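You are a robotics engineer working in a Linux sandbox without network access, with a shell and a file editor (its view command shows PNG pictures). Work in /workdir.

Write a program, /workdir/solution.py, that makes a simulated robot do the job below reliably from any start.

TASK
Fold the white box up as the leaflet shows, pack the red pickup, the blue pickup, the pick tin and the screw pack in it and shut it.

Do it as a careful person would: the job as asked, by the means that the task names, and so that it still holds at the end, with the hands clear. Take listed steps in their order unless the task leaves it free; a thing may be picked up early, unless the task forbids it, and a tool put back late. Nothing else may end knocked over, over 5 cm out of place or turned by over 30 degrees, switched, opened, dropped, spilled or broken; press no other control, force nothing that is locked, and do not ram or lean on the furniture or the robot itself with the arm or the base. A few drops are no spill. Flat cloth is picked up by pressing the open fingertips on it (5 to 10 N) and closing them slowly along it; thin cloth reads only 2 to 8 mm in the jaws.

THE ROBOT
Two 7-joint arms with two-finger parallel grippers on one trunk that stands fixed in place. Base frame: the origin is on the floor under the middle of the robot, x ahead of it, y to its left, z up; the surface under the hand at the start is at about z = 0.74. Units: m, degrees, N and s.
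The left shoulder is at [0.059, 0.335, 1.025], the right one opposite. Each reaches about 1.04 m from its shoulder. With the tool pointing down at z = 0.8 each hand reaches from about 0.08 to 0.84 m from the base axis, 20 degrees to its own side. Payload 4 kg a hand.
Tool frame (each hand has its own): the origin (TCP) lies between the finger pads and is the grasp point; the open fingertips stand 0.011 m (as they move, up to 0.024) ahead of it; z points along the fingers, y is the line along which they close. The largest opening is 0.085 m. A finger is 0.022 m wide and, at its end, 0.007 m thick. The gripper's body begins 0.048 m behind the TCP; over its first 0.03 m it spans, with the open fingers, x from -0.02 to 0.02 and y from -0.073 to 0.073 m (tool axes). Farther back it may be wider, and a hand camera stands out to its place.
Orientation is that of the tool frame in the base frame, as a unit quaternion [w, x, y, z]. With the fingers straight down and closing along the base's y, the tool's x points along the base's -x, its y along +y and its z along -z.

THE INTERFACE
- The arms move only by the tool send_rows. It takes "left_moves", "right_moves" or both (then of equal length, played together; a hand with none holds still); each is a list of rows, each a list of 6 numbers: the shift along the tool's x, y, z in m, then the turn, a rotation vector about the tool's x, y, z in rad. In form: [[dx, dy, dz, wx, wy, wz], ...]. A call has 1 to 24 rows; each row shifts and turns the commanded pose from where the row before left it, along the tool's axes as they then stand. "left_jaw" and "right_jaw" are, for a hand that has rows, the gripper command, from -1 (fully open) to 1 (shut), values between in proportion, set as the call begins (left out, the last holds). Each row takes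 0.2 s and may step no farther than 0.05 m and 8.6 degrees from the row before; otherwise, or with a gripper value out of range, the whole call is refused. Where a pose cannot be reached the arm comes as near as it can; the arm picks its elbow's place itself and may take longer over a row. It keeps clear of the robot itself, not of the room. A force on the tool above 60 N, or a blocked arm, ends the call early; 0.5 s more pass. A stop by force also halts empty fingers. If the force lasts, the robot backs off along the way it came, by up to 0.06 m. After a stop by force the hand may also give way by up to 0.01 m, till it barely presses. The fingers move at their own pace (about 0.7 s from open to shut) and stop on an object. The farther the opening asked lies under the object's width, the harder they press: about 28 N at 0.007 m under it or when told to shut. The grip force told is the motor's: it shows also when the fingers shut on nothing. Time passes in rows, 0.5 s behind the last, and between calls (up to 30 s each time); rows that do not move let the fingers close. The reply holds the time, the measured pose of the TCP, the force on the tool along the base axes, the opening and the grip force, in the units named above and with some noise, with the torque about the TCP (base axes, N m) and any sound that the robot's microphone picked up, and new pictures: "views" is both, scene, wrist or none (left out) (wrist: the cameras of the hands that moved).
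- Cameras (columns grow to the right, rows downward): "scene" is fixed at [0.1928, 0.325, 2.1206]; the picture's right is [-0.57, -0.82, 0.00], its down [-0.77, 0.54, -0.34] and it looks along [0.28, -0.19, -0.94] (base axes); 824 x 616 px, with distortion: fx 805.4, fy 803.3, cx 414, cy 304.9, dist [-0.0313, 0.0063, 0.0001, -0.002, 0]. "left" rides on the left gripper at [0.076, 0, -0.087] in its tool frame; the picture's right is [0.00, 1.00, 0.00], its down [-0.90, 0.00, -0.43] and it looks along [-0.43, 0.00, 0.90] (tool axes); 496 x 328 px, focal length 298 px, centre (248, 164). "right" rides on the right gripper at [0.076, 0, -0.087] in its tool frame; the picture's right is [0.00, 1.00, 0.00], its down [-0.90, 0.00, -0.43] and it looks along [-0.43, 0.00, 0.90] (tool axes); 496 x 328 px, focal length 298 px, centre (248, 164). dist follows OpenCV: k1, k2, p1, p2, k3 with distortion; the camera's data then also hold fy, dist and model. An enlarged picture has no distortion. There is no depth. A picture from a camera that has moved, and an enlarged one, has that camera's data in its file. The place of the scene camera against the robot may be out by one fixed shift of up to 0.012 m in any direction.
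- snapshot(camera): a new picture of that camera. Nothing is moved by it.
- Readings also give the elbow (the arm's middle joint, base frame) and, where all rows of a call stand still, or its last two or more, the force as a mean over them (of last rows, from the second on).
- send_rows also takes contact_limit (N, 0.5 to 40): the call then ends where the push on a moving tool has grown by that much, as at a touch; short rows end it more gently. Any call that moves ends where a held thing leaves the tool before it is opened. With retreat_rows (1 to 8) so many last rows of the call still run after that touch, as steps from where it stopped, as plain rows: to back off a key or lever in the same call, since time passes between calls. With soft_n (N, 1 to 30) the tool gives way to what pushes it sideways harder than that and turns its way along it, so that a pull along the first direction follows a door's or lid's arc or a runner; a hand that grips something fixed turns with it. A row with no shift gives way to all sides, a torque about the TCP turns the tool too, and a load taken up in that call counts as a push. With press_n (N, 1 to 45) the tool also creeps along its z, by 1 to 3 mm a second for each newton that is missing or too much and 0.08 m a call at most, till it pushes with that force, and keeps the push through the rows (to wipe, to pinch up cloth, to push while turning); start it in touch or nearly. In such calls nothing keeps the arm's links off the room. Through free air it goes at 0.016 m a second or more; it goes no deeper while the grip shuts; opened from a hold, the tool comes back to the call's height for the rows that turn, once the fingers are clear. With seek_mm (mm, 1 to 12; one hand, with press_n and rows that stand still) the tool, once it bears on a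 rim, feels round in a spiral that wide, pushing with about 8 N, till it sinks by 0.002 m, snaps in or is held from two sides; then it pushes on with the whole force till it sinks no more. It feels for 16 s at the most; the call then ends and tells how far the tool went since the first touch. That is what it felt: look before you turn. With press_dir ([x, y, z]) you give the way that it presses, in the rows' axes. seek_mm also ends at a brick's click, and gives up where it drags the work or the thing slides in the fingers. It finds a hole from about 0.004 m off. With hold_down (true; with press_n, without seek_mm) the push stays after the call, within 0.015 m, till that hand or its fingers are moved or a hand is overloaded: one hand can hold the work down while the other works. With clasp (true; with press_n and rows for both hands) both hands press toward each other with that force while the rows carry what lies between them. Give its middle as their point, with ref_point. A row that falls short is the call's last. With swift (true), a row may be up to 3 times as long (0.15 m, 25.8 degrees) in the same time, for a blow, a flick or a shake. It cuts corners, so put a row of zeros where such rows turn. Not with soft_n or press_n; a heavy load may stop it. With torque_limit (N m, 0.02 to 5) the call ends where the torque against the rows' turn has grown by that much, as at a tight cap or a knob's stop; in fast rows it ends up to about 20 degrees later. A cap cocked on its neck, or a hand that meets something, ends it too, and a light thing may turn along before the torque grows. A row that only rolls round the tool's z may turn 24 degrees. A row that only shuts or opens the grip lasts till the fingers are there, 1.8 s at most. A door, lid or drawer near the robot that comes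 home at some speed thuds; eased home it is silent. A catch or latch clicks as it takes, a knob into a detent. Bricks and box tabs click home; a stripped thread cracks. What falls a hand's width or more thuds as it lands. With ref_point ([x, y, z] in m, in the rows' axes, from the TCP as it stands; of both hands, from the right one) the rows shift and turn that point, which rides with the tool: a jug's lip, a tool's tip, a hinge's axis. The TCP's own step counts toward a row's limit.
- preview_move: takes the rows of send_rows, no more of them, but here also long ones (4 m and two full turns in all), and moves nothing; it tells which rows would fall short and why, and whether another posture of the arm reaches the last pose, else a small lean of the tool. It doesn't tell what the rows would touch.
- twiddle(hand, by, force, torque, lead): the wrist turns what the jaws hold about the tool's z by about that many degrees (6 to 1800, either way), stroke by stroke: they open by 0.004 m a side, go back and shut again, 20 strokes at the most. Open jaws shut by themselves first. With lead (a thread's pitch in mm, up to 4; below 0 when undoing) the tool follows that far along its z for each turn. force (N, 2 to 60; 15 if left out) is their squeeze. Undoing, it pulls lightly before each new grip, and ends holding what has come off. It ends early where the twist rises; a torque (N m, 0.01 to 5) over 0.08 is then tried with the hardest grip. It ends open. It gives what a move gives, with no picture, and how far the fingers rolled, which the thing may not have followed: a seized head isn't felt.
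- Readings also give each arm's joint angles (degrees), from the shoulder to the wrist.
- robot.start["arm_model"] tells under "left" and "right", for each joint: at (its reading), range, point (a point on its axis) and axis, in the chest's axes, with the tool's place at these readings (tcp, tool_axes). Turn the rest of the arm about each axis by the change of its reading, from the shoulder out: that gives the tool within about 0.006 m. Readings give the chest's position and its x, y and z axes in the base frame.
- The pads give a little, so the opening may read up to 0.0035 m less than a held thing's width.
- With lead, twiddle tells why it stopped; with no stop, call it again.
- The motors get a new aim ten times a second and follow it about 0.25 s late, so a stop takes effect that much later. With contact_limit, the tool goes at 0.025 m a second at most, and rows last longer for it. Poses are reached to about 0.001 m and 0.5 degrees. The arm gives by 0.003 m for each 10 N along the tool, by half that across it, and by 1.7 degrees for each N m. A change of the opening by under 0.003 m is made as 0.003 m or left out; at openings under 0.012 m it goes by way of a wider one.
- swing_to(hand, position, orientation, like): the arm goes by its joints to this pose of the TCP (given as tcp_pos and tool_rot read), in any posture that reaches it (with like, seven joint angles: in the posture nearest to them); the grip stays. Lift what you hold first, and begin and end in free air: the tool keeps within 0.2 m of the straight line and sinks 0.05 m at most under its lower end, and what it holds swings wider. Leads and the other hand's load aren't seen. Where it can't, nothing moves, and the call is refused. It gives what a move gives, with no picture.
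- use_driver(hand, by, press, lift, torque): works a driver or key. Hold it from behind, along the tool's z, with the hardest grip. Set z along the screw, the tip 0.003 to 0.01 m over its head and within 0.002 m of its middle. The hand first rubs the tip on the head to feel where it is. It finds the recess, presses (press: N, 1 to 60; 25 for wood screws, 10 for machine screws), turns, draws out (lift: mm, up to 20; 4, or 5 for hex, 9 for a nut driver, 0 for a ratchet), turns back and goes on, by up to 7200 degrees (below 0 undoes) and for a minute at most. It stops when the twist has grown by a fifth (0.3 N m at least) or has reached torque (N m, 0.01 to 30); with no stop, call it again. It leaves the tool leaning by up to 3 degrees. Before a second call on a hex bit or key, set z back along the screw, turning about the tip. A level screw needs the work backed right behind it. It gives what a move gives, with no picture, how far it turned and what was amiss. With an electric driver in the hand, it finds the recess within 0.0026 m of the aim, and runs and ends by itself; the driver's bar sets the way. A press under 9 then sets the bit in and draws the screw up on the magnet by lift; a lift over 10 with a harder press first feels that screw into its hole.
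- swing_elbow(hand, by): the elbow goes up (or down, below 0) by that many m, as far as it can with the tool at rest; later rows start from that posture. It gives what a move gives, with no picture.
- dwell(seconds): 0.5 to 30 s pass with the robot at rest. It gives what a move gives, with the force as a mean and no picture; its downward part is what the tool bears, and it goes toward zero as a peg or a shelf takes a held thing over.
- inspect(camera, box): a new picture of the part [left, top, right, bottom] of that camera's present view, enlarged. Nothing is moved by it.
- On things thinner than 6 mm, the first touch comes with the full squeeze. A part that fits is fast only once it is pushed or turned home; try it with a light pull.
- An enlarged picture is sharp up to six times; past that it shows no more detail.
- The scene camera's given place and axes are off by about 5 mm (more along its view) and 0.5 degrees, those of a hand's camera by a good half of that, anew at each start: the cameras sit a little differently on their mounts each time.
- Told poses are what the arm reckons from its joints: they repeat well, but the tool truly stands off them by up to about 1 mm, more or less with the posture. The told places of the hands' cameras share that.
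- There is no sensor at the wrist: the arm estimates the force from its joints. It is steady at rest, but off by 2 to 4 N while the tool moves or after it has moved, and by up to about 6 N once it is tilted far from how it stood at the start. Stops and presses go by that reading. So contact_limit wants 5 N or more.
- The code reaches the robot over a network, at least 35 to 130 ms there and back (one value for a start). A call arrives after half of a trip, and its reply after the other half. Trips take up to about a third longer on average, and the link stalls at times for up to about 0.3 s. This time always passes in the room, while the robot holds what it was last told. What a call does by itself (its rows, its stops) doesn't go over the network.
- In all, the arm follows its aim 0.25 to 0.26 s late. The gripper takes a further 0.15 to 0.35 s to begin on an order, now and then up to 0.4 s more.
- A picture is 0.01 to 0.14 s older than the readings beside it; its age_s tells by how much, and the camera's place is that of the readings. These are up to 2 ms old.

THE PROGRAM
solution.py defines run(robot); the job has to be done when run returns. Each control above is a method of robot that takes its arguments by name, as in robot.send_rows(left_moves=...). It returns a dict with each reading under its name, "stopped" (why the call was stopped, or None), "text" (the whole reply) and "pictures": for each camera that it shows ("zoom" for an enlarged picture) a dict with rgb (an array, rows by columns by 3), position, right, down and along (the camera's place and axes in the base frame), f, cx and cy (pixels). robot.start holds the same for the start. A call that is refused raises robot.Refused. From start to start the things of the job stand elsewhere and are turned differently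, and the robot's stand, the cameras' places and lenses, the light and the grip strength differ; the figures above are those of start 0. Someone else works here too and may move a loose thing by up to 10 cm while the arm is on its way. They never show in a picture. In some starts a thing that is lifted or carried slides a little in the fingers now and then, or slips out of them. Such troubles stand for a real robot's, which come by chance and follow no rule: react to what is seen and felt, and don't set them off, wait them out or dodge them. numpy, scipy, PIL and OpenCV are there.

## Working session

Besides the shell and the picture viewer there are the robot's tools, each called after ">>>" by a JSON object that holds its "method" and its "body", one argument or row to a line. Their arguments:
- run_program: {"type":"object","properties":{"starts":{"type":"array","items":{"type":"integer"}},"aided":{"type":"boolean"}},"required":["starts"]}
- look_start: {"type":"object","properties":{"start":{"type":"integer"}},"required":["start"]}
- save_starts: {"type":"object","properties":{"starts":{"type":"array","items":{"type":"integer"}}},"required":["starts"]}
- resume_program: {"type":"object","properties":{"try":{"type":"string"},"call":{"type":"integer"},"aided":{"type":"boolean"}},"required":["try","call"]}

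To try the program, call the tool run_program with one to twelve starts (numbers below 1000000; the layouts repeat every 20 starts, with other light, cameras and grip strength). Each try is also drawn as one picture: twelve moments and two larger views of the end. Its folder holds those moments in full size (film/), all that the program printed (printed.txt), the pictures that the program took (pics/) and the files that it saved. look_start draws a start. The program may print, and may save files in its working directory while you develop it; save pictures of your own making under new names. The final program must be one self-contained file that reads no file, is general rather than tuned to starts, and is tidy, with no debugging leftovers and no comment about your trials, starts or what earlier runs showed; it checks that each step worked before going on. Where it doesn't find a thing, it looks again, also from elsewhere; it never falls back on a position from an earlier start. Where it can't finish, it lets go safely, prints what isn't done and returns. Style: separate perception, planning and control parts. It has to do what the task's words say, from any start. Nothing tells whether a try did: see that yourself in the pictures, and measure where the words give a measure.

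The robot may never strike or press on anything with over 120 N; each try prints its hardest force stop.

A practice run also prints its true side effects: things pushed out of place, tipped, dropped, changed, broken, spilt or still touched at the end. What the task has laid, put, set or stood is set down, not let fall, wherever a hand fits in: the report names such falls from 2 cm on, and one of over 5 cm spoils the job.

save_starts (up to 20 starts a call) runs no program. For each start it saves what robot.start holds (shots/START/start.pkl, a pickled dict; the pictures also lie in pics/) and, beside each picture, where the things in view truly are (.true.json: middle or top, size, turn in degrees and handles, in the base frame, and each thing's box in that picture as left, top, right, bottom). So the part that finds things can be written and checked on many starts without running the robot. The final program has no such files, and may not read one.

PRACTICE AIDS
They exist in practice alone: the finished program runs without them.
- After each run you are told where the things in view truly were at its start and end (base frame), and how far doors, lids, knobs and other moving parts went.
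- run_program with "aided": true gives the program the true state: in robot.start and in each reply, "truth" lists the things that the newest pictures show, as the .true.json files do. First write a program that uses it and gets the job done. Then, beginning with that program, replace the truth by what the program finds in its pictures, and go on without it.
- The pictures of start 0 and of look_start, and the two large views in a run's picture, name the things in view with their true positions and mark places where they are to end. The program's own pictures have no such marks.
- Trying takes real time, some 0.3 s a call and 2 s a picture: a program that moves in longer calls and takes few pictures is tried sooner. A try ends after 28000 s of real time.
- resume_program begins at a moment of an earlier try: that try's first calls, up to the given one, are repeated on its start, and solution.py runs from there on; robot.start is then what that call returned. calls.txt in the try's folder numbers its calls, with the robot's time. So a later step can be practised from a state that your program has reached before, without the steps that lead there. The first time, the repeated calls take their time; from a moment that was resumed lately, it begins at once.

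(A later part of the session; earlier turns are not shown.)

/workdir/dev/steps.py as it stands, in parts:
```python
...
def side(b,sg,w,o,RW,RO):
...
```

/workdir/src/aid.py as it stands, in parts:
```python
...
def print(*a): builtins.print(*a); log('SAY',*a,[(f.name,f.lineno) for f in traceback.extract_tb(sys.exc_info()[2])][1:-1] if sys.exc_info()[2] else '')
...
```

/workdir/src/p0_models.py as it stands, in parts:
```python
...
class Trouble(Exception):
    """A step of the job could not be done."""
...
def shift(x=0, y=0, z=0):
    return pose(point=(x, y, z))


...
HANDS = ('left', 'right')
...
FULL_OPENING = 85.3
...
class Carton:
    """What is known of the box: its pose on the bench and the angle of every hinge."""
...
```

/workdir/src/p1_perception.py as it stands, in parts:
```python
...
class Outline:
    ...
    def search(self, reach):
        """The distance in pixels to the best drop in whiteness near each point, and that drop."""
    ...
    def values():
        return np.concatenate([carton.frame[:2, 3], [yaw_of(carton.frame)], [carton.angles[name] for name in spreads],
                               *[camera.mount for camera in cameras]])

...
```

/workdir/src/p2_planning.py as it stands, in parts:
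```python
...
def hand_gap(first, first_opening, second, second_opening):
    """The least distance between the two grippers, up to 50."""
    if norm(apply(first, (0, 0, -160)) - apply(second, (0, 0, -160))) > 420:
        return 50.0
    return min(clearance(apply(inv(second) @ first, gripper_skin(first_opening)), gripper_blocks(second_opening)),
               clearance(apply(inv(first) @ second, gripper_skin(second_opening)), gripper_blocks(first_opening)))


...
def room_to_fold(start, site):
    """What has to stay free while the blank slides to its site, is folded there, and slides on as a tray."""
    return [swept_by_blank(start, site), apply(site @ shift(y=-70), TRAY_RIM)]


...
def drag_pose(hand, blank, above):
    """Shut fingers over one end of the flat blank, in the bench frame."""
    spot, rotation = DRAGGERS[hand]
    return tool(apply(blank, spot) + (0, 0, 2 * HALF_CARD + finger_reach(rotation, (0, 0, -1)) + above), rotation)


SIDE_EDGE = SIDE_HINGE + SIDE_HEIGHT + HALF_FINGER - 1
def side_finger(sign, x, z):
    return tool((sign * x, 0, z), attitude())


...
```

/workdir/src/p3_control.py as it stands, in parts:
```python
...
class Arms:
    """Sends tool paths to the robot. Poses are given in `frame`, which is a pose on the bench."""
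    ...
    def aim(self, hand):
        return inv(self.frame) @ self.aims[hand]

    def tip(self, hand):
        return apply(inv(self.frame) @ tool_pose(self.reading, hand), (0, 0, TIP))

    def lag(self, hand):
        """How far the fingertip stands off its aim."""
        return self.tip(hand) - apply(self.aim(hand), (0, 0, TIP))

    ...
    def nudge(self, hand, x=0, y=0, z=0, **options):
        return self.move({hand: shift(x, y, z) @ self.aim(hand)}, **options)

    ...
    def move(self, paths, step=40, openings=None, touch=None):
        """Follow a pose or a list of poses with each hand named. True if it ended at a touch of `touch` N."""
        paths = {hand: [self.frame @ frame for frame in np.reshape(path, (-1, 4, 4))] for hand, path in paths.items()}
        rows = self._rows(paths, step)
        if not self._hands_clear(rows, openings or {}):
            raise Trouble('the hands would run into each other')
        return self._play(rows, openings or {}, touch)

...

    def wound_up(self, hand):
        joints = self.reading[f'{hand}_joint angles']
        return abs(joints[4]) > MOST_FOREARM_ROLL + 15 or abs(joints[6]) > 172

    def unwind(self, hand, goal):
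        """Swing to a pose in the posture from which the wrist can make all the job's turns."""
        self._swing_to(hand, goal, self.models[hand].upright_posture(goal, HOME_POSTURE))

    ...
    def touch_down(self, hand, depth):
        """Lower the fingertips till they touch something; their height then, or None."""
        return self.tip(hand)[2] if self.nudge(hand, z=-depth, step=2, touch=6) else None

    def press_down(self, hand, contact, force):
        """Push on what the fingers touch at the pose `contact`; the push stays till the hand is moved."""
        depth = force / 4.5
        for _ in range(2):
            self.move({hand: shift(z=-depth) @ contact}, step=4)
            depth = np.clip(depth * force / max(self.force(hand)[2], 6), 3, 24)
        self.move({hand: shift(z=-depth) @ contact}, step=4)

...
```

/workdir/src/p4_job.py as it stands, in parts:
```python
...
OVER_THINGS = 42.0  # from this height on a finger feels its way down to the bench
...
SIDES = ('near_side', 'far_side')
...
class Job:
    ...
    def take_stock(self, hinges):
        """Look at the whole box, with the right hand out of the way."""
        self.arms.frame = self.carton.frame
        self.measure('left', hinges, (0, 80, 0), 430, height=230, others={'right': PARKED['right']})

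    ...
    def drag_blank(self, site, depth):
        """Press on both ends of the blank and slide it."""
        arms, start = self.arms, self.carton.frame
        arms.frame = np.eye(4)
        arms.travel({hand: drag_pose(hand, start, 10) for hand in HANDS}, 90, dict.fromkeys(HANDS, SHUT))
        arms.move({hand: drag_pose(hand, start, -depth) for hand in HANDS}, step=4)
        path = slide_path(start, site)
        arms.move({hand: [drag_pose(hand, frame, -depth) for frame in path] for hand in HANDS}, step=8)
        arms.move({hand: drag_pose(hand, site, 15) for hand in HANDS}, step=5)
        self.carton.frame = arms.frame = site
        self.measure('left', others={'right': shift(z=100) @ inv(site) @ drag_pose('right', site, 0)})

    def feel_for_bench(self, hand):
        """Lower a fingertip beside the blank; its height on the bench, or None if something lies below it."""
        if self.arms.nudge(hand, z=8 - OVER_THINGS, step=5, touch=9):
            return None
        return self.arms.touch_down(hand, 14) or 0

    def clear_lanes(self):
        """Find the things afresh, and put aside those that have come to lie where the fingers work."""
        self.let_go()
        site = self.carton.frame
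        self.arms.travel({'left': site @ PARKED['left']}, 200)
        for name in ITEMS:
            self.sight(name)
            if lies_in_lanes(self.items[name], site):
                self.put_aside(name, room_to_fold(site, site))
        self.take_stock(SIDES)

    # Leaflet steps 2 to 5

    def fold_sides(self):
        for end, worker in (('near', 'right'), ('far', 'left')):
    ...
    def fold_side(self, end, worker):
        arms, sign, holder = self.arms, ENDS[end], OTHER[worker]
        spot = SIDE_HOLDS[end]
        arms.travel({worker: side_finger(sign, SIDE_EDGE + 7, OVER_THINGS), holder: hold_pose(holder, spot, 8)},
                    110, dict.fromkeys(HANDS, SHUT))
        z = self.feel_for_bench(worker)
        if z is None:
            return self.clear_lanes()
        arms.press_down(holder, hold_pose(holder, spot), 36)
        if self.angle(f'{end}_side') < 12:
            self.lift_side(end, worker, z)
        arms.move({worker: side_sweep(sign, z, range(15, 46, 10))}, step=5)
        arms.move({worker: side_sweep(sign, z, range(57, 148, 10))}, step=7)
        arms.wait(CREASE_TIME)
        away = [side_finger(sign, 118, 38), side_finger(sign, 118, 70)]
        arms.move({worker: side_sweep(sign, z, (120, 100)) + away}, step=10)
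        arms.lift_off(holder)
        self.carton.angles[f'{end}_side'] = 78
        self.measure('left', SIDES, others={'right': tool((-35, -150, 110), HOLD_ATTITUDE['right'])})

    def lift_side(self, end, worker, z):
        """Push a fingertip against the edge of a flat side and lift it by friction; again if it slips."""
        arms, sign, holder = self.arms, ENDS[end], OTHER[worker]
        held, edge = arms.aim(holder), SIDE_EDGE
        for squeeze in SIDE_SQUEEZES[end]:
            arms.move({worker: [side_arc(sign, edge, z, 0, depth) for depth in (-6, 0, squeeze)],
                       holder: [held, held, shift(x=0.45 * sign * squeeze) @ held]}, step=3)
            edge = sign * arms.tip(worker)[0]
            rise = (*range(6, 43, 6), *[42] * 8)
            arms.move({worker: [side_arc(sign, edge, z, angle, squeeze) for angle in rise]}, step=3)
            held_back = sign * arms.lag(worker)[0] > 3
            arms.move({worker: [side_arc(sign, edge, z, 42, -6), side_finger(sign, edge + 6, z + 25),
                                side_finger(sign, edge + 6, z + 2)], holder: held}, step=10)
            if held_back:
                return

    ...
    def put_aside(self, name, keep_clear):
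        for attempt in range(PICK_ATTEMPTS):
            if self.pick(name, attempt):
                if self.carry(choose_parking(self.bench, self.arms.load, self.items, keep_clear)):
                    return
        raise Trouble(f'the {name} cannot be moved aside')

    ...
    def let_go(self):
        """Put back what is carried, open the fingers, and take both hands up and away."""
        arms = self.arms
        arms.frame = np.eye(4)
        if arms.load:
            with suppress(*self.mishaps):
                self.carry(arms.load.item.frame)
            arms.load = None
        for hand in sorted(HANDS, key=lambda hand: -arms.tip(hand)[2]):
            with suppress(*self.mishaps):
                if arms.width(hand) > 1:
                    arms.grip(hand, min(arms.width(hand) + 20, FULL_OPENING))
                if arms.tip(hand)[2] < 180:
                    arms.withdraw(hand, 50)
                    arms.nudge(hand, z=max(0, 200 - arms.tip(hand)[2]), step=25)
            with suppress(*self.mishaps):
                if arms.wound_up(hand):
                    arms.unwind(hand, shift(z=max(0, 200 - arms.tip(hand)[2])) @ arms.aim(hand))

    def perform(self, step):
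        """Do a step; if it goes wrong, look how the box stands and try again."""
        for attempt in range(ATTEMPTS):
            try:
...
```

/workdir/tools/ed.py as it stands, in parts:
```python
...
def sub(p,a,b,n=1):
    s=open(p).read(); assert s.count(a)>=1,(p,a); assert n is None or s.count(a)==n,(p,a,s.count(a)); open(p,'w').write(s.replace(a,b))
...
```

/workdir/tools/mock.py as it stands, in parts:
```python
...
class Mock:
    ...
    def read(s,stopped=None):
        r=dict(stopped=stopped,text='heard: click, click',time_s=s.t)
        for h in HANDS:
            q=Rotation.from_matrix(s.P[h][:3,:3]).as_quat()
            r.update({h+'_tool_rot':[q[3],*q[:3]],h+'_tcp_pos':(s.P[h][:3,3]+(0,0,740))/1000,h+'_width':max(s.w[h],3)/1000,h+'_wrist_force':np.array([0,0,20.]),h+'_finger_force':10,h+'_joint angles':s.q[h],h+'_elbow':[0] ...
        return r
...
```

```bash
cd /workdir && sed -n 1,135p src/p2_planning.py
```

```text
# --------------------------------------------------------------------------------------------
# Planning: where the box and the things go
# --------------------------------------------------------------------------------------------

SHOULDERS = {'left': np.array([59.0, 335.0, 285.0]), 'right': np.array([59.0, -335.0, 285.0])}
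LEAST_STRETCH, MOST_STRETCH = 262.0, 718.0
MOST_FOREARM_ROLL = 100.0
HOME_POSTURE = np.array([15.0, 15.0, 0.0, 85.0, 0.0, 80.0, 160.0])


def stretch(hand, frame):
    """The distance from the shoulder to the wrist with the tool at this pose."""
    return norm(apply(frame, (0, 0, -WRIST)) - SHOULDERS[hand])


def strain(hand, frame):
    """By how much a pose lies outside the arm's easy reach."""
    distance = stretch(hand, frame)
    return max(0, distance - MOST_STRETCH, LEAST_STRETCH - distance)


class ArmModel:
    """The joints of one arm, in the bench frame."""

    def __init__(self, start, hand):
        model = start['arm_model'][hand]
        chest = pose(np.transpose(start['chest axes']), np.array(start['chest position']) * 1000 - (0, 0, BENCH_HEIGHT))
        self.points = apply(chest, np.array(model['point']) * 1000)
        self.axes = np.array(model['axis']) @ chest[:3, :3].T
        self.rest = np.array(model['at'])
        self.limits = np.array(model['range']).T + [[4], [-4]]
        self.tool = chest @ pose(np.transpose(model['tool_axes']), np.array(model['tcp']) * 1000)

    def tool_at(self, joints):
        frame = np.eye(4)
        for point, axis, angle in zip(self.points, self.axes, joints - self.rest):
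            frame = frame @ turn(point, axis, angle)
        return frame @ self.tool

    def upright_posture(self, goal, joints):
        """Joint angles near these that reach the goal with the elbow straight up and the forearm not turned over."""
        def errors(trial):
            way, swing = difference(goal, self.tool_at(trial))
            return np.r_[way, 300 * swing, 0.1 * trial[2], 0.5 * max(0, abs(trial[4]) - MOST_FOREARM_ROLL)]

        return least_squares(errors, np.clip(joints, *self.limits + [[1], [-1]]), bounds=self.limits, max_nfev=40).x


def clearance(points, blocks):
    """The least distance from the points to the blocks; below 0 a point lies inside."""
    outside = np.maximum(blocks[:, :, 0] - points[:, None], points[:, None] - blocks[:, :, 1])
    return np.where(outside.max(2) > 0, norm(np.maximum(outside, 0), axis=2), outside.max(2)).min(initial=50)


def hand_gap(first, first_opening, second, second_opening):
    """The least distance between the two grippers, up to 50."""
    if norm(apply(first, (0, 0, -160)) - apply(second, (0, 0, -160))) > 420:
        return 50.0
    return min(clearance(apply(inv(second) @ first, gripper_skin(first_opening)), gripper_blocks(second_opening)),
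               clearance(apply(inv(first) @ second, gripper_skin(second_opening)), gripper_blocks(first_opening)))


def patch(x0, x1, y0, y1):
    return np.array([(x0, y0), (x1, y0), (x1, y1), (x0, y1)], float)


BLANK_RIM = rim([panel.outline for panel in PANELS.values()])
FINGER_LANES = rim([patch(130, 174, -25, 25), patch(-174, -130, -25, 25), patch(-16, 16, -210, -170)])
TRAY_RIM = rim([patch(-88, 88, -78, 78)])
LID_RIM = rim([PANELS[name].outline for name in ('back', 'near_wing', 'far_wing', 'flap')])


def slide_path(start, end, pivot=(0, 60, 0), steps=6):
    """Poses of the box as it slides over the bench, turning about `pivot`."""
    swing = wrapped(yaw_of(end) - yaw_of(start))
    path = []
    for share in np.linspace(0, 1, steps + 1):
        rotation = rz(yaw_of(start) + share * swing)
        point = (1 - share) * apply(start, pivot) + share * apply(end, pivot)
        path.append(pose(rotation, point - rotation @ pivot))
    return path


def item_distance(item):
    return BENCH.distance(BENCH.drawn([item.footprint()]))


def swept_by_blank(start, site):
    rims = [apply(frame, BLANK_RIM) for frame in slide_path(start, site)[1:]]
    return np.concatenate(rims + [apply(site, FINGER_LANES)])


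def room_to_fold(start, site):
    """What has to stay free while the blank slides to its site, is folded there, and slides on as a tray."""
    return [swept_by_blank(start, site), apply(site @ shift(y=-70), TRAY_RIM)]


def lies_in_lanes(item, site):
    return BENCH.at(item_distance(item), apply(site, FINGER_LANES)).min() < 9


def choose_folding_site(bench, blank, items):
    """Where to fold the tray, square to the robot, and which things lie in the way to it."""
    distances = {name: item_distance(item) for name, item in items.items()}
    farthest = [side_sweep(-1, 0, [147])[0], roll_pinch(*ROLL_PINCHES[2]), roll_path()[-1]]
    options = []
    for x in np.arange(bench.front + 150, bench.front + 230, 8):
        for y in blank[1, 3] + np.arange(-120, 61, 10):
            site = level_pose(x, y, 0)
            swept = swept_by_blank(blank, site)
            room = BENCH.at(bench.room, swept)
            leeway = np.minimum(BENCH.at(bench.room, apply(blank, BLANK_RIM)), 8)
            slid, lanes = room[:-len(FINGER_LANES)].reshape(-1, len(BLANK_RIM)), room[-len(FINGER_LANES):]
            in_way = [name for name in items if BENCH.at(distances[name], swept).min() < 9]
            cost = (0.4 * norm(site[:2, 3] - blank[:2, 3]) + 60 * len(in_way)
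                    + 30 * np.maximum(leeway - slid, 0).max() + 8 * max(0, 16 - lanes.min())
                    + 20 * sum(strain('right', site @ frame) for frame in farthest)
                    + 5 * max(0, y + 430 - bench.wall) + 1.5 * max(0, y - 215) + 0.5 * max(0, 420 - x))
            options.append((cost, site, in_way))
    return min(options, key=lambda option: option[0])[1:]


def choose_packing_site(bench, tray, items):
    """Where the finished tray slides to, so that both hands have room and reach for the rest."""
    distances = [item_distance(item) for item in items.values()]
    far_room = rim([patch(0, 165, -80, 300)])
    extremes = {
        'left': [scoop_pose('near_wing', 70, 0), folded('near_wing', back=86, near_wing=50) @ pinch_pose('near_wing'),
                 ear_finger('near_back_ear', 90, 0, attitude(180, 20, 60)),
                 lid_clasp(156, 95), lid_clasp(131, 100), lid_clasp(116, 112)],
        'right': [*(tool((*kind.place[:2], 70), attitude()) for kind in ITEMS.values()),
                  wing_finger(116, 114), tucker(155, 50)],
    }
    options = []
```

```bash
cd /workdir && ./mk last=2
```

```text
(no output)
```

>>> {"method": "run_program", "body": {
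  "starts": [98],
  "aided": true
}}

```text
start 98: the program ran to its end; ended at 254 s after 113 calls; force stops 0; side effects: none; picture: runs/105_start98/film.png
truly, at the start (base frame, m): white box middle [0.379, 0.129, 0.741], turned 3.0 degrees; red pickup middle [0.281, -0.121, 0.75], turned 131.0 degrees; white box inside top [0.379, 0.131, 0.743], turned 3.0 degrees; blue pickup middle [0.324, -0.251, 0.75], turned -91.0 degrees; pick tin middle [0.583, -0.21, 0.749], turned 43.0 degrees; screw pack middle [0.471, -0.182, 0.749], turned 174.0 degrees; box leaflet middle [0.622, 0.109, 0.873], turned -90.0 degrees; white box right side middle [0.49, 0.134, 0.741], turned to 0.0 degrees (shut 90.0, open 0.0); white box right front ear middle [0.494, 0.031, 0.741], turned to -0.0 degrees (shut 90.0, open 0.0); white box right back ear middle [0.485, 0.234, 0.741], turned to 0.0 degrees (shut 90.0, open 0.0); white box front wall middle [0.384, 0.028, 0.741], turned to -0.0 degrees (shut 90.0, open 0.0); white box wall top middle [0.385, 0.001, 0.741], turned to -0.0 degrees (shut 90.0, open 0.0); white box back wall middle [0.375, 0.23, 0.741], turned to -0.0 degrees (shut 90.0, open 0.0); white box inner wall middle [0.386, -0.026, 0.741], turned to 0.0 degrees (shut 90.0, open 0.0); white box right lid wing middle [0.471, 0.332, 0.741], turned to 0.0 degrees (shut 90.0, open 0.0); cream dome knob middle [0.43, -0.325, 0.749], turned 90.0 degrees
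truly, at the end (base frame, m): white box middle [0.371, 0.122, 0.742], turned 1.0 degrees; red pickup middle [0.281, -0.121, 0.75], turned 131.0 degrees; white box inside top [0.371, 0.123, 0.743], turned 1.0 degrees; blue pickup middle [0.324, -0.251, 0.75], turned -91.0 degrees; pick tin middle [0.583, -0.21, 0.749], turned 43.0 degrees; white box left front ear middle [0.283, 0.017, 0.765], turned to -0.9 degrees (shut 90.0, open 0.0); white box left side middle [0.281, 0.119, 0.765], turned to 80.4 degrees (shut 90.0, open 0.0); white box front wall middle [0.374, 0.021, 0.742], turned to 0.0 degrees (shut 90.0, open 0.0); white box right side middle [0.482, 0.124, 0.742], turned to 0.0 degrees (shut 90.0, open 0.0); box leaflet middle [0.623, 0.109, 0.873], turned -90.0 degrees; white box wall top middle [0.374, -0.006, 0.742], turned to 0.1 degrees (shut 90.0, open 0.0); white box inner wall middle [0.375, -0.033, 0.742], turned to 0.0 degrees (shut 90.0, open 0.0); white box right back ear middle [0.479, 0.225, 0.742], turned to 0.0 degrees (shut 90.0, open 0.0); white box back wall middle [0.369, 0.222, 0.742], turned to 0.0 degrees (shut 90.0, open 0.0); white box right front ear middle [0.484, 0.022, 0.742], turned to 0.0 degrees (shut 90.0, open 0.0); white box left back ear middle [0.278, 0.22, 0.765], turned to -0.9 degrees (shut 90.0, open 0.0)
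truly, parts that move: white box right side turns from 90 (shut) to 0 (open) degrees: 0 at the start, 0 to 0 on the way, 0 at the end; white box right front ear turns from 90 (shut) to 0 (open) degrees: -0 at the start, -0 to -0 on the way, 0 at the end; white box right back ear turns from 90 (shut) to 0 (open) degrees: 0 at the start, 0 to 0 on the way, 0 at the end; white box front wall turns from 90 (shut) to 0 (open) degrees: -0 at the start, -0 to -0 on the way, 0 at the end; white box wall top turns from 90 (shut) to 0 (open) degrees: -0 at the start, -0 to 0.1 on the way, 0.1 at the end; white box back wall turns from 90 (shut) to 0 (open) degrees: -0 at the start, -0 to -0 on the way, 0 at the end; white box inner wall turns from 90 (shut) to 0 (open) degrees: 0 at the start, 0 to 0 on the way, 0 at the end; white box right lid wing turns from 90 (shut) to 0 (open) degrees: 0 at the start, 0 to 0 on the way, 0 at the end
Trouble while trying to fold the sides up: the hands would run into each other.
Trouble while trying to fold the sides up: the hands are in each other's way.
Trouble while trying to fold the sides up: the hands are in each other's way.
FAIL 2 Trouble('the robot could not fold the sides up')
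```

```bash
cd /workdir && ./ps last "fold_side|lift_side|feel|PLAN|GAP|FIT|SAY|let_go|drag" 170 | head -70; grep -n "class Bench" -A75 src/p1_perception.py
```

```text
 PLAN choose_folding_site [358 127 0] [] from [380 127 2] front 208 wall 596
 FIT 044_make_room moved [-0 -0 -0] err [0 -1 -0] true 
47 drag_blank:1763 l [369 376 14] e[0 -0 -0] F[-2 0 1] w0 
48 drag_blank:1763 r [385 26 20] e[1 -1 0] F[-2 0 1] w0 
49 drag_blank:1764 l [369 376 3] e[0 0 4] F[-4 0 10] w0 | r [385 26 9] e[1 -0 4] F[-2 -1 11] w0 
50 drag_blank:1766 l [362 377 3] e[4 -1 4] F[-0 -0 9] w0 | r [363 27 9] e[6 -0 5] F[3 -2 10] w0 
51 drag_blank:1767 l [358 377 20] e[0 -0 1] F[-3 0 -1] w0 | r [358 27 25] e[1 -1 0] F[-2 0 -1] w0 
52 drag_blank:1769 l [0 249 110] e[0 -0 0] F[-3 0 2] w0 
55 drag_blank:1769 l [-21 39 236] e[-0 -0 -0] F[-3 1 -1] w85 
56 drag_blank:1769 r [0 -100 109] e[1 -0 -0] F[-3 -0 -1] w0 
 FIT 058_drag_blank moved [5 -0 0] err [0 -2 -0] true 
61 fold_side:1799 l [37 11 17] e[-0 -0 0] F[-0 0 -1] w0 
62 fold_side:1799 r [-151 0 41] e[0 0 -0] F[-1 -0 -2] w0 
63 feel_for_bench:1773 r [-151 -0 7] e[1 -0 -0] F[-0 0 0] w0 
64 feel_for_bench:1775 r [-151 -0 -0] e[1 -1 0] F[-1 -1 2] w0 STOP row 7 (right hand): changed by as much as was asked; the commanded p
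65 fold_side:1804 l [38 11 9] e[0 -0 8] F[-2 3 20] w0 
66 fold_side:1804 l [38 11 9] e[-0 -0 14] F[-3 5 35] w0 
67 fold_side:1804 l [37 11 9] e[-0 -0 15] F[-3 5 38] w0 
68 lift_side:1821 r [-146 -0 0] e[-11 -1 0] F[-15 -1 2] w0 | l [38 11 9] e[5 -0 15] F[2 3 36] w0 
69 lift_side:1825 r [-125 -0 25] e[0 -0 0] F[-2 0 -1] w0 
70 lift_side:1827 r [-151 -0 1] e[0 -1 -0] F[-1 -0 0] w0 | l [38 11 9] e[0 -0 15] F[-3 5 37] w0 
71 lift_side:1821 r [-145 -0 0] e[-13 -0 0] F[-20 -1 3] w0 | l [38 11 9] e[7 -0 15] F[5 2 35] w0 
72 lift_side:1825 r [-138 -0 24] e[-16 -1 2] F[-22 -3 6] w0 ns=31
73 lift_side:1827 r [-152 -0 1] e[-0 -1 -1] F[-0 -1 1] w0 | l [39 11 9] e[1 -1 15] F[-2 3 36] w0 ns=12
74 fold_side:1807 r [-134 0 23] e[-8 0 0] F[-12 -1 2] w0 ns=40
75 fold_side:1808 r [-70 0 27] e[-3 1 5] F[-6 -1 8] w0 ns=137 nfe=-4 nbe=-4
77 fold_side:1811 r [-117 -0 71] e[0 -1 1] F[-1 0 -1] w0 ns=80 nfe=-1 nbe=-1
78 fold_side:1812 l [37 11 39] e[-0 -0 -0] F[1 0 -1] w0 
79 fold_side:1814 r [-35 -150 110] e[0 -0 0] F[-2 0 -1] w0 
80 fold_side:1814 l [37 11 109] e[0 0 -0] F[-1 -0 0] w0 
83 fold_side:1814 l [-20 40 237] e[-0 0 -0] F[-2 -1 -1] w85 
 FIT 085_fold_side moved [1 0 0] ns=81 fs=-1 err [1 -1 -0] true ns=80
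90 fold_side:1799 l [151 -0 41] e[-0 -0 -0] F[-3 0 0] w0 
91 fold_side:1799 r [-38 -24 17] e[-1 0 -0] F[-3 -1 0] w0 
92 feel_for_bench:1773 l [152 0 7] e[-0 0 -0] F[-2 -1 2] w0 
93 feel_for_bench:1775 l [151 -0 6] e[-0 -0 0] F[-4 -1 1] w0 STOP row 3 (left hand): changed by as much as was asked; the commanded po
94 fold_side:1804 r [-38 -25 9] e[-0 -0 8] F[-2 -4 17] w0 
95 fold_side:1804 r [-38 -25 9] e[-0 -0 17] F[-4 -10 36] w0 
96 fold_side:1804 r [-38 -25 9] e[-0 -0 17] F[-4 -10 36] w0 
97 lift_side:1821 l [127 -0 6] e[-0 -0 0] F[-3 -1 0] w0 | r [-38 -24 9] e[-8 0 17] F[-11 -10 37] w0 
99 lift_side:1825 l [102 -0 28] e[0 -0 0] F[-3 -0 1] w0 
100 lift_side:1827 l [134 -0 8] e[0 -0 -0] F[-3 0 0] w0 | r [-37 -24 9] e[0 0 17] F[-3 -8 36] w0 
101 lift_side:1821 l [108 -0 6] e[-1 -0 0] F[-1 -1 1] w0 | r [-37 -24 9] e[-8 0 17] F[-11 -10 37] w0 
103 lift_side:1825 l [81 0 26] e[0 0 0] F[-3 -1 0] w0 
104 lift_side:1827 l [114 -0 9] e[0 -0 0] F[-3 -1 1] w0 | r [-37 -24 9] e[0 1 17] F[-2 -7 35] w0 
105 lift_side:1821 l [93 -0 6] e[0 -0 -0] F[-1 1 1] w0 | r [-37 -24 9] e[-6 1 17] F[-9 -8 36] w0 
107 lift_side:1825 l [69 0 29] e[0 0 1] F[-1 -0 -0] w0 
108 lift_side:1827 l [99 0 8] e[0 0 0] F[-1 -0 -0] w0 | r [-37 -23 9] e[1 1 17] F[-2 -7 36] w0 
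109 lift_side:1821 l [73 0 7] e[1 0 1] F[-2 -2 -0] w0 | r [-37 -23 9] e[-9 1 17] F[-12 -7 36] w0 
 GAP lift_side:1825 False [12 12 9 6 3 -0 -3 -5 -3 -3 -2 1 3 6 6 6 6 6 6 6 6 6]
SAY Trouble while trying to fold the sides up: the hands would run into each other. [('fold_sides', 1793), ('achieve', 1664), ('<lambda>', 1793), ('fold_side', 1806), ('l
110 let_go:2206 r [336 70 30] e[-1 -0 0] F[-2 -1 -2] w0 
111 let_go:2207 r [336 70 199] e[-0 -0 0] F[-3 -0 -1] w0 
112 let_go:2206 l [437 129 56] e[0 0 0] F[-2 1 0] w0 
113 let_go:2207 l [437 129 200] e[1 -0 1] F[-2 -2 0] w0 
SAY Trouble while trying to fold the sides up: the hands are in each other's way. [('take_stock', 1657), ('measure', 1648), ('look', 1642)]
SAY Trouble while trying to fold the sides up: the hands are in each other's way. [('take_stock', 1657), ('measure', 1648), ('look', 1642)]
316:class Bench:
317-    """The bench top as seen from several sides: its extent and what stands on it besides the job's things."""
318-
319-    def __init__(self, views, blank, items):
320-        votes, seen = np.sum([BENCH.seen(view, 'wood') for view in views], axis=0)
321-        x, y = BENCH.points[..., 0], BENCH.points[..., 1]
322-        surely_wood = opened(votes > 0.55 * seen, 2)
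323-        self.front = x[:, surely_wood.sum(0) * BENCH.cell > 150].min()
324-        self.wall = y[surely_wood.sum(1) * BENCH.cell > 100].max()
325-        own = BENCH.drawn(blank_polygons(blank), 10) | BENCH.drawn([item.footprint() for item in items], 18)
326-        blocked = opened((~(surely_wood | own) & (x > self.front + 10)) | (y > self.wall), 2)
327-        tall = opened(blocked, 22)
328-        self.room = BENCH.distance(blocked)
329-        self.headroom = BENCH.distance(tall)
330-
331-
332-def dotted(line, spacing=6.0):
333-    """Points along a chain of straight edges, clear of the corners, and the edges' directions there."""
334-    points, along = [], []
335-    for start, end in zip(np.array(line[:-1], float), np.array(line[1:], float)):
336-        count = int(norm(end - start) / spacing)
337-        points += [start + (end - start) * (k + 0.5) / count for k in range(count)]
338-        along += [unit(end - start)] * count
339-    return raised(np.reshape(points, (-1, 2)), HALF_CARD), raised(np.reshape(along, (-1, 2)))
340-
341-
342-def cut_edges(name):
343-    """Points on a panel's cut edges, with the direction that leads off the card."""
344-    panel = PANELS[name]
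345-    points, along = (np.concatenate(part) for part in zip(*map(dotted, panel.cuts or [[]])))
346-    outward = np.cross(along, (0, 0, 1))
347-    if name != 'base':
348-        outline = np.float32(panel.outline)
349-        inward = [cv2.pointPolygonTest(outline, tuple(p[:2]), False) > 0 for p in points + 1.5 * outward]
350-        outward[np.array(inward, bool)] *= -1
351-    return points, outward
352-
353-
354-BLANK_GRID = Grid((-145, -190), (145, 320), 1)
355-PANEL_MAPS = {name: BLANK_GRID.drawn([panel.outline], 1) for name, panel in PANELS.items()}
356-CUT_EDGES = {name: cut_edges(name) for name in PANELS}
357-CREASES = {name: dotted([panel.outline[0], panel.outline[-1]])[0] for name, panel in PANELS.items() if name != 'base'}
358-
359-
360-class Outline:
361-    """The points of the box's edges that a view should show, and the way off the card at each."""
362-
363-    def __init__(self, view, places):
364-        self.view, self.places = view, places
365-        self.eye = view.eye()[:3, 3]
366-        cuts = [self._cut_edge(name) for name in PANELS]
367-        folds = [self._fold(name) for name in CREASES]
368-        panels, points, along, outward = (np.concatenate(part) for part in zip(*cuts, *folds))
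369-        is_fold = np.arange(len(points)) >= sum(len(cut[0]) for cut in cuts)
370-        pixels = view.project(points)
371-        tangents = view.project(points + along) - pixels
372-        normals = tangents[:, ::-1] * (1, -1) / np.maximum(norm(tangents, axis=1, keepdims=True), 1e-6)
373-        normals *= np.sign(np.sum((view.project(points + outward) - pixels) * normals, axis=1, keepdims=True))
374-        shown = (view.sample(view.clear, pixels[None])[0] > 0.99) & (norm(tangents, axis=1) > 0.25)
375-        shown &= ~self._meets_card(points, 0, 0.985) & ~(is_fold & self._meets_card(points + 3 * outward, 0, np.inf))
376-        self.panels, self.points, self.pixels, self.normals = (a[shown] for a in (panels, points, pixels, normals))
377-
378-    def _cut_edge(self, name):
379-        """The cut edges of the face that is turned to the camera."""
380-        place = self.places[name]
381-        points, outward = CUT_EDGES[name]
382-        rays = apply(inv(place), self.eye) - points
383-        facing = rays[:, 2] / norm(rays, axis=1)
384-        points = points + np.outer(np.sign(facing), (0, 0, HALF_CARD))
385-        points, outward = apply(place, points[abs(facing) > 0.06]), outward[abs(facing) > 0.06] @ place[:3, :3].T
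386-        return np.full(len(points), name, object), points, np.cross(outward, place[:3, 2]), outward
387-
388-    def _fold(self, name):
389-        """A crease, where both of its panels lie to one side of it in the picture."""
390-        panel, place = PANELS[name], self.places[name]
391-        flat_way = np.cross((0, 0, 1), panel.axis)
```

```bash
cd /workdir && ls runs/105_start98/pics | tr '\n' ' ' | cut -c1-900; ls runs/105_start98/film; python3 - <<'E'
import json,glob
for f in sorted(glob.glob('shots/18/pics/*scene*.true.json'))[:1]:
    for t in json.load(open(f)) if isinstance(json.load(open(f)),list) else json.load(open(f))['things']:
        if 'leaflet' in t['name']: print(t)
E
grep -n "def side_finger" -B2 -A28 src/p2_planning.py; grep -n "SIDE_EDGE" src/p*.py | head; grep -n "def gripper_blocks" -B3 -A24 src/p0_models.py
```

```text
000_left.json 000_left.png 000_right.json 000_right.png 000_scene.json 000_scene.png 002_left.json 002_left.png 004_right.json 004_right.png 009_left.json 009_left.png 011_right.json 011_right.png 023_left.json 023_left.png 025_right.json 025_right.png 033_left.json 033_left.png 035_right.json 035_right.png 044_right.json 044_right.png 046_left.json 046_left.png 054_left.json 054_left.png 073_left.json 073_left.png 110_left.json 110_left.png 
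00_0s.png
01_20s.png
02_43s.png
03_56s.png
04_75s.png
05_95s.png
06_119s.png
07_140s.png
08_163s.png
09_185s.png
10_220s.png
11_254s.png
367-
368-
369:def side_finger(sign, x, z):
370-    return tool((sign * x, 0, z), attitude())
371-
372-
373-def side_arc(sign, edge, z, angle, squeeze):
374-    """The finger, pressed `squeeze` into the flat side's edge, lifts it by friction."""
375-    radius = SIDE_HEIGHT - squeeze
376-    return side_finger(sign, edge - SIDE_HEIGHT + radius * cosd(angle), z + radius * sind(angle))
377-
378-
379-def side_sweep(sign, z, angles):
380-    """The finger gets under the raised side and sweeps it over, well past upright."""
381-    path = []
382-    for angle in angles:
383-        x = SIDE_HINGE + HALF_CARD * sind(angle) + HALF_FINGER
384-        if angle < 90:
385-            x += SIDE_HEIGHT * cosd(angle) - np.interp(angle, (15, 40, 80), (10, 8, 0))
386-            height = max(z + 2, HALF_CARD + SIDE_HEIGHT * sind(angle) - 13)
387-        else:
388-            x += 36 * cosd(angle)
389-            height = HALF_CARD + 36 * sind(angle) - HALF_CARD * cosd(angle)
390-        path.append(side_finger(sign, x, height))
391-    return path
392-
393-
394-def ear_finger(name, side_angle, angle, rotation, gap=0):
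395-    """The fingertip on the outer face of an ear that stands at `angle`."""
396-    end, part, _ = name.split('_')
397-    frame = folded(name, **{f'{end}_side': side_angle, name: angle})
src/p2_planning.py:366:SIDE_EDGE = SIDE_HINGE + SIDE_HEIGHT + HALF_FINGER - 1
src/p4_job.py:226:        arms.travel({worker: side_finger(sign, SIDE_EDGE + 7, OVER_THINGS), holder: hold_pose(holder, spot, 8)},
src/p4_job.py:246:        held, edge = arms.aim(holder), SIDE_EDGE
131-    return pose(rotation, point - rotation @ (*offset, tip_length(opening) - depth))
132-
133-
134:def gripper_blocks(opening):
135-    """The gripper, its camera and the wrist as blocks in the tool frame: (block, axis, low/high)."""
136-    half, end = opening / 2, tip_length(opening)
137-    knuckle = max(60, 30 + half)
138-    return np.array([
139-        (-11, 11, half, half + 11.5, end - 40, end), (-11, 11, -half - 11.5, -half, end - 40, end),
140-        (-13.5, 13.5, half, half + 30, -48, end - 40), (-13.5, 13.5, -half - 30, -half, -48, end - 40),
141-        (-19, 19, -knuckle, knuckle, -70, -48), (-19, 19, -40, 40, -96, -70),
142-        (-35, 35, -35, 35, -200, -96), (-44, 44, -44, 44, -350, -200),
143-        (64, 98, -12, 12, -116, -84), (35, 82, -45, 45, -161, -136), (-55, -32, -12, 12, -119, -81),
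144-    ], float).reshape(-1, 3, 2)
145-
146-
147-def gripper_skin(opening, spacing=14):
148-    """Points all over the gripper's surface, in the tool frame."""
149-    skin = []
150-    for block in gripper_blocks(opening):
151-        ticks = [np.linspace(low, high, int((high - low) / spacing) + 2) for low, high in block]
152-        grid = np.stack(np.meshgrid(*ticks), -1).reshape(-1, 3)
153-        skin.append(grid[((grid == block[:, 0]) | (grid == block[:, 1])).sum(1) >= 2])
154-    return np.concatenate(skin)
155-
156-
157-Panel = namedtuple('Panel', 'parent pivot axis outline cuts')
158-HALF_CARD = 1.5
```

View /workdir/runs/105_start98/film/10_220s.png

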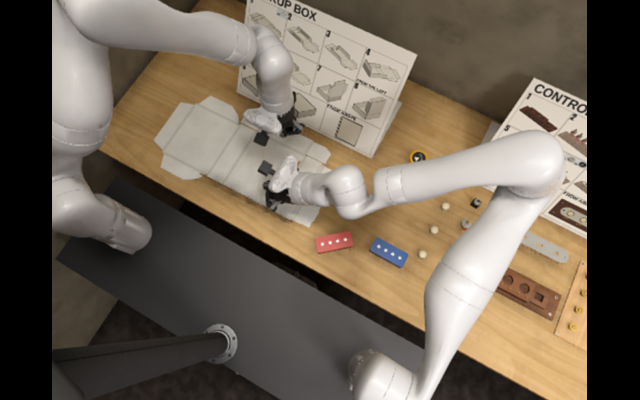

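```bash
cd /workdir && python3 - <<'E'
from PIL import Image
import glob
ims=[Image.open(f'runs/105_start98/pics/{n}.png').convert('RGB') for n in ('023_left','025_right','054_left','110_left')]
W,H=ims[0].size
s=Image.new('RGB',(2*W,2*H))
for i,m in enumerate(ims): s.paste(m,((i%2)*W,(i//2)*H))
s.save('/tmp/a.png')
E
ls shots | tr '\n' ' '; ls shots/18 shots/18/pics; python3 - <<'E'
import json,glob
for k in range(20):
  for f in sorted(glob.glob(f'/workdir/shots/{k}/pics/*scene*.true.json'))[:1]:
    d=json.load(open(f)); d=d if isinstance(d,list) else list(d.values())[0]
    b=[t for t in d if t['name']=='white box']; l=[t for t in d if t['name']=='box leaflet']
    print(k,[(t['centre'],t.get('yaw')) for t in b],[(t['centre'],t.get('yaw'),t['size']) for t in l])
E
```

```text
0 1 10 11 12 13 14 15 16 17 18 19 2 3 4 5 6 7 8 9 shots/18:
pics
start.pkl

shots/18/pics:
000_left.json
000_left.png
000_left.true.json
000_right.json
000_right.png
000_right.true.json
000_scene.json
000_scene.png
000_scene.true.jsonTraceback (most recent call last):
  File "<stdin>", line 5, in <module>
TypeError: 'float' object is not iterable
```

View /tmp/a.png

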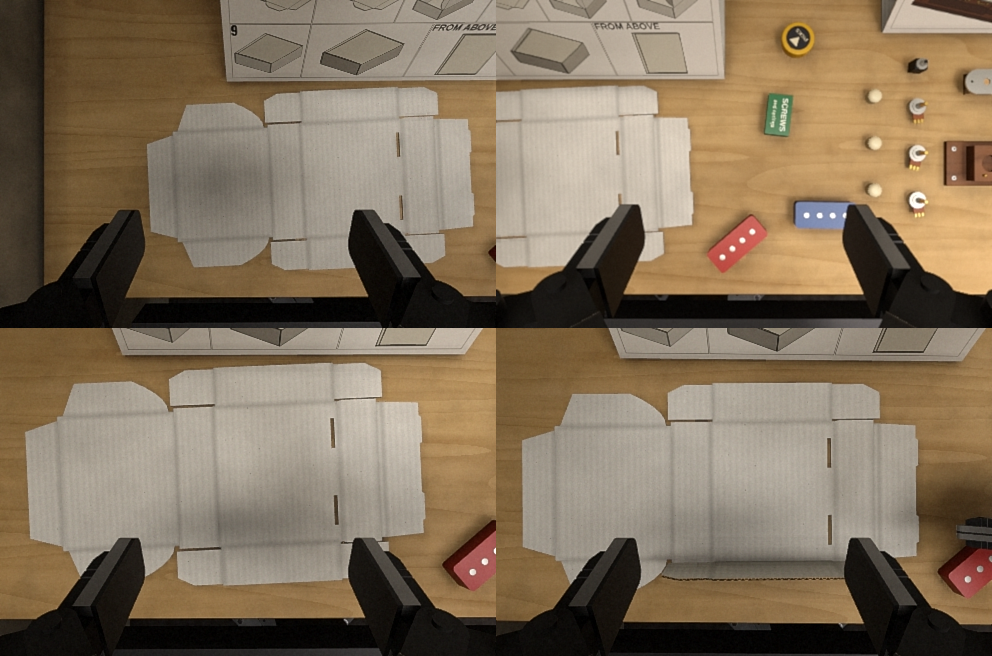

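```bash
cd /workdir && cat tools/ed.py; grep -hE "(fold_side|raise_front|feel_for_bench):[0-9]+ [lr] .*STOP" runs/0[6-9]*/log.txt runs/10*/log.txt | python3 -c "
import sys,re,collections,numpy as np
d=collections.defaultdict(list)
for l in sys.stdin:
    m=re.search(r' ([lr]) \[(\S+) (\S+) (\S+)\]',l); x,y,z=map(float,m.groups()[1:])
    d['near' if x<-100 else 'far' if x>100 else 'front'].append(z)
for k,v in d.items(): print(k,len(v),np.round(np.percentile(v,[0,2,10,50,90,98,100]),1),sorted(v)[-5:])
"; grep -h "FIT.*\(fold_side\|drag_blank\|make_room\).* err" runs/0[6-9]*/log.txt | python3 -c "
import sys,re,numpy as np
v=np.array([list(map(float,re.search(r'err \[(\S+) (\S+) (\S+)\]',l).groups())) for l in sys.stdin]); print(len(v),np.percentile(v,[0,2,50,98,100],axis=0))"
grep -h "FIT.*drag_blank" runs/0[6-9]*/log.txt | python3 -c "
import sys,re,numpy as np
v=np.array([list(map(float,re.search(r'moved \[(\S+) (\S+) (\S+)\]',l).groups())) for l in sys.stdin]); print(len(v),np.percentile(v,[0,2,25,50,75,98,100],axis=0))"
grep -n "def transit" -A32 src/p2_planning.py; grep -n "def drag_pose" -A8 src/p2_planning.py
```

```text
import os
os.chdir('/workdir')
M,V,P,C,J,A=[f'src/{x}.py' for x in('p0_models','p1_perception','p2_planning','p3_control','p4_job','aid')]
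def sub(p,a,b,n=1):
    s=open(p).read(); assert s.count(a)>=1,(p,a); assert n is None or s.count(a)==n,(p,a,s.count(a)); open(p,'w').write(s.replace(a,b))
def cut(p,a,b,new):
    s=open(p).read(); i=s.index(a); j=s.index(b,i); open(p,'w').write(s[:i]+new+s[j:])
near 100 [-1.2 -0.8 -0.5 -0.1  0.3  0.9  1. ] [0.5, 0.6, 0.9, 1.0, 1.0]
far 86 [-1.  -0.8 -0.5 -0.1  0.4  1.1  6.7] [0.4, 0.4, 0.5, 2.4, 6.7]
front 86 [-1.1 -0.6 -0.4 -0.1  0.2  0.8  9.6] [0.3, 0.4, 0.8, 0.9, 9.6]
373 [[-1.9   -2.9   -0.6  ]
 [-1.7   -2.5   -0.5  ]
 [ 0.4   -0.5   -0.1  ]
 [ 2.056  1.5    0.3  ]
 [ 2.7    2.1    0.5  ]]
129 [[-8.5   -4.5   -8.8  ]
 [-6.516 -2.632 -6.896]
 [ 0.3   -0.3   -1.8  ]
 [ 2.1    0.6    0.4  ]
 [ 5.1    1.4    2.1  ]
 [12.508  9.688  6.584]
 [17.    10.4    7.5  ]]
317:def transit(hand, start, goal, height):
318-    """Up till the fingertip is at `height`, across, and down to the goal; in the bench frame."""
319-    tips = [apply(frame, (0, 0, TIP))[2] for frame in (start, goal)]
320-    height = max(height, min(tips))
321-    above_start, above_goal = (shift(z=max(0, height - z)) @ frame for z, frame in zip(tips, (start, goal)))
322-    spin = spin_of(hand, goal) - spin_of(hand, start)
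323-    unspun = above_goal @ pose(rz(spin))
324-    across = [blend(above_start, unspun, share) @ pose(rz(-spin * share)) for share in (0.25, 0.5, 0.75, 1)]
325-    return [above_start, *across, goal]
326-
327-
328-def look_pose(target, distance, spin, tilt=0):
329-    """The tool's pose with its camera aimed at `target`, `tilt` off the vertical."""
330-    camera = rz(spin) @ ry(-tilt)
331-    rotation = camera @ ry(CAMERA_PITCH) @ DOWN
332-    return pose(rotation, np.asarray(target, float) + camera @ (0, 0, distance) - rotation @ CAMERA_PLACE)
333-
334-
335-def backed_off(frame, distance):
336-    return frame @ shift(z=-distance)
337-
338-
339-def finger_reach(rotation, direction):
340-    """How far the end of the shut fingers stands out from their tip along a direction."""
341-    corners = [(x, y * half, -back) for x in (-HALF_FINGER, HALF_FINGER) for y in (-1, 1)
342-               for half, back in ((7, 0), (11.5, 5), (11.5, 20))]
343-    return (np.array(corners) @ rotation.T @ direction).max()
344-
345-
346-HOLD_ATTITUDE = {'left': attitude(90, 40, 90), 'right': attitude(-90, 40, -90)}
347-HOLD_HEIGHT = 9.5
348-
349-
360:def drag_pose(hand, blank, above):
361-    """Shut fingers over one end of the flat blank, in the bench frame."""
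362-    spot, rotation = DRAGGERS[hand]
363-    return tool(apply(blank, spot) + (0, 0, 2 * HALF_CARD + finger_reach(rotation, (0, 0, -1)) + above), rotation)
364-
365-
366-SIDE_EDGE = SIDE_HINGE + SIDE_HEIGHT + HALF_FINGER - 1
367-
368-
```

```bash
cd /workdir && python3 - <<'E'
exec(open('tools/ed.py').read())
sub(J,"""        arms.move({hand: drag_pose(hand, site, 15) for hand in HANDS}, step=5)
""","""        arms.move({hand: shift(*-arms.lag(hand)[:2]) @ arms.aim(hand) for hand in HANDS}, step=3)
        arms.move({hand: drag_pose(hand, site, 15) for hand in HANDS}, step=5)
""")
sub(J,"""        return self.arms.touch_down(hand, 14) or 0

    def clear_lanes(self):
        \"\"\"Find the things afresh, and put aside those that have come to lie where the fingers work.\"\"\"
""","""        z = self.arms.touch_down(hand, 14) or 0
        return z if z < 2 else None

    def clear_lanes(self, slide=0):
        \"\"\"Put aside the things that have come to lie where the fingers work; if there are none, slide the blank.\"\"\"
""")
sub(J,"""                self.put_aside(name, room_to_fold(site, site))
        self.take_stock(SIDES)
""","""                self.put_aside(name, room_to_fold(site, site))
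                slide = 0
        self.take_stock(SIDES)
        if slide:
            self.drag_blank(self.carton.frame @ shift(x=slide), 7)
""")
sub(J,"""side_finger(sign, SIDE_EDGE + 7, OVER_THINGS)""","""side_finger(sign, SIDE_EDGE + 6, OVER_THINGS)""")
sub(J,"""            return self.clear_lanes()
        arms.press_down(holder""","""            return self.clear_lanes(-10 * sign)
        arms.press_down(holder""")
sub(J,"""            edge = sign * arms.tip(worker)[0]
""","""            edge = sign * arms.tip(worker)[0]
            if edge < SIDE_EDGE - 12:
                raise Trouble(f'the finger does not meet the edge of the {end} side')
""")
sub(J,"""                    arms.nudge(hand, z=max(0, 200 - arms.tip(hand)[2]), step=25)
            with suppress(*self.mishaps):
                if arms.wound_up(hand):
                    arms.unwind(hand, shift(z=max(0, 200 - arms.tip(hand)[2])) @ arms.aim(hand))
""","""                    arms.nudge(hand, z=max(0, 200 - arms.tip(hand)[2]), step=25)
        with suppress(*self.mishaps):
            arms.part()
        for hand in HANDS:
            with suppress(*self.mishaps):
                if arms.wound_up(hand):
                    arms.unwind(hand, shift(z=max(0, 200 - arms.tip(hand)[2])) @ arms.aim(hand))
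""")
sub(C,"""    def wound_up(self, hand):
""","""    def part(self):
        \"\"\"If the hands are close together, take each a little to its own side.\"\"\"
        if hand_gap(self.aims['left'], FULL_OPENING, self.aims['right'], FULL_OPENING) < 50:
            self.move({'left': shift(y=40) @ self.aim('left'), 'right': shift(y=-130) @ self.aim('right')}, step=25)

    def wound_up(self, hand):
""")
sub(P,"np.arange(bench.front + 150, bench.front + 230, 8)","np.arange(bench.front + 146, bench.front + 230, 8)")
E
grep -h "lift_side" runs/0[89]*/log.txt | python3 -c "
import sys,re,numpy as np
v=[]
for l in sys.stdin:
    m=re.findall(r' ([lr]) \[(\S+) (\S+) (\S+)\] e\[(\S+) ',l)
    if len(m)==2 and abs(float(m[0][4]))>3.5 and float(m[0][3])<12: v.append(abs(float(m[0][1])))
print(len(v),np.percentile(v,[0,1,5,50,95,100]))"
python3 -c "
s=''.join(open(f'src/{f}.py').read() for f in ('p0_models','p1_perception','p2_planning'))
exec(s); print(SIDE_EDGE)"
ls runs/*/calls.pkl | wc -l
```

```text
94 [113.7   114.444 122.925 144.1   146.535 146.8  ]
145.0
131
```

```bash
cd /workdir && python3 - <<'E'
import glob,re
for f in sorted(glob.glob('runs/0[89]*/log.txt')):
    L=[l for l in open(f) if 'lift_side' in l and 'GAP' not in l and 'SAY' not in l]
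    if not L: continue
    first=min(int(re.search(r'lift_side:(\d+)',l).group(1)) for l in L)
    A=[l for l in L if f'lift_side:{first} ' in l]
    xs=[float(re.search(r' [lr] \[(\S+)',l).group(1)) for l in A]
    if min(map(abs,xs))<139: print(f,xs)
E
```

```text
runs/088_start44/log.txt [-146.3, -145.3, 143.9, 139.1, 124.3, 115.2]
runs/088_start46/log.txt [-146.8, -146.4, -146.7, 144.1, 139.2, 124.6, 115.5]
runs/088_start47/log.txt [-144.4, -142.8, -140.6, 144.4, 137.8, 122.6]
runs/088_start53/log.txt [-144.9, -144.3, -143.3, 145.4, 138.6, 123.8, 114.5]
runs/088_start54/log.txt [-145.6, -144.9, -143.2, 143.6, 138.2, 123.3]
runs/088_start55/log.txt [-145.6, -144.4, 144.1, 138.5, 123.1, 113.7]
```

```bash
cd /workdir && python3 - <<'E'
exec(open('tools/ed.py').read())
sub(J,"""            if edge < SIDE_EDGE - 12:
                raise Trouble(f'the finger does not meet the edge of the {end} side')
""","""            if edge < SIDE_EDGE - 12:   # the finger has passed above or below the edge
                arms.move({holder: held}, step=3)
                return
""")
E
cat > tools/fuzz_letgo.py <<'E'
"""From every logged moment: can let_go + take_stock be planned?"""
import sys,glob,pickle,collections
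src=''.join(open(f).read() for f in sorted(glob.glob('/workdir/src/p*.py'))); exec(src)
class R:
    class Refused(Exception): pass
def mk(start,aims,frame,widths):
    job=Job.__new__(Job); job.mishaps=(Trouble,); a=job.arms=Arms.__new__(Arms); a.frame=frame; a.aims=dict(aims); a.load=None; a.W=dict(widths)
    a.reading=a
    job.carton=Carton(frame); return job
def tool_pose(r,h): return r.aims[h]
Arms.width=lambda s,h:s.W[h]
Arms.wound_up=lambda s,h:False
def _play(s,rows,op,t):
    s.aims.update({h:f[-1] for h,f in rows.items()}); s.W.update(op)
Arms._play=_play
def _sw(s,h,p): s.aims[h]=p[-1]
Arms._swing=_sw
Job.view=lambda s,h:None
def fit_carton(*a): return True
for d in sys.argv[1:]:
    calls=pickle.load(open(f'{d}/calls.pkl','rb')); log={}
    W={h:85 for h in HANDS}; ws={}
    for l in open(f'{d}/log.txt'):
        m=re.match(r'(\d+) (\w+:\d+)?',l)
        if m:
            for h,w in re.findall(r' ([lr]) \[[^|]*? w(\d+)',l): W[{'l':'left','r':'right'}[h]]=int(w)
            ws[int(m.group(1))]=(dict(W),m.group(2))
    bad=collections.Counter(); n=0
    for k,(step,dyn) in sorted(calls.items()):
        if k not in ws or step<1: continue
        c,items,fr,aims=pickle.loads(dyn); job=mk(None,aims,c['frame'],ws[k][0]); n+=1
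        job.let_go()
        try:
            low=[h for h in HANDS if job.arms.tip(h)[2]<175]
            job.take_stock(())
            if low: bad[(ws[k][1],'low',*low)]+=1
        except Trouble as e: bad[(ws[k][1],str(e)[:22])]+=1
    print(d,n,dict(bad))
E
time python3 tools/fuzz_letgo.py runs/093_start58 runs/093_start61 runs/105_start98
```

```text
runs/093_start58 91 {}
runs/093_start61 99 {}
runs/105_start98 51 {}
real	0m26.484s
user	0m26.563s
sys	0m0.071s
```

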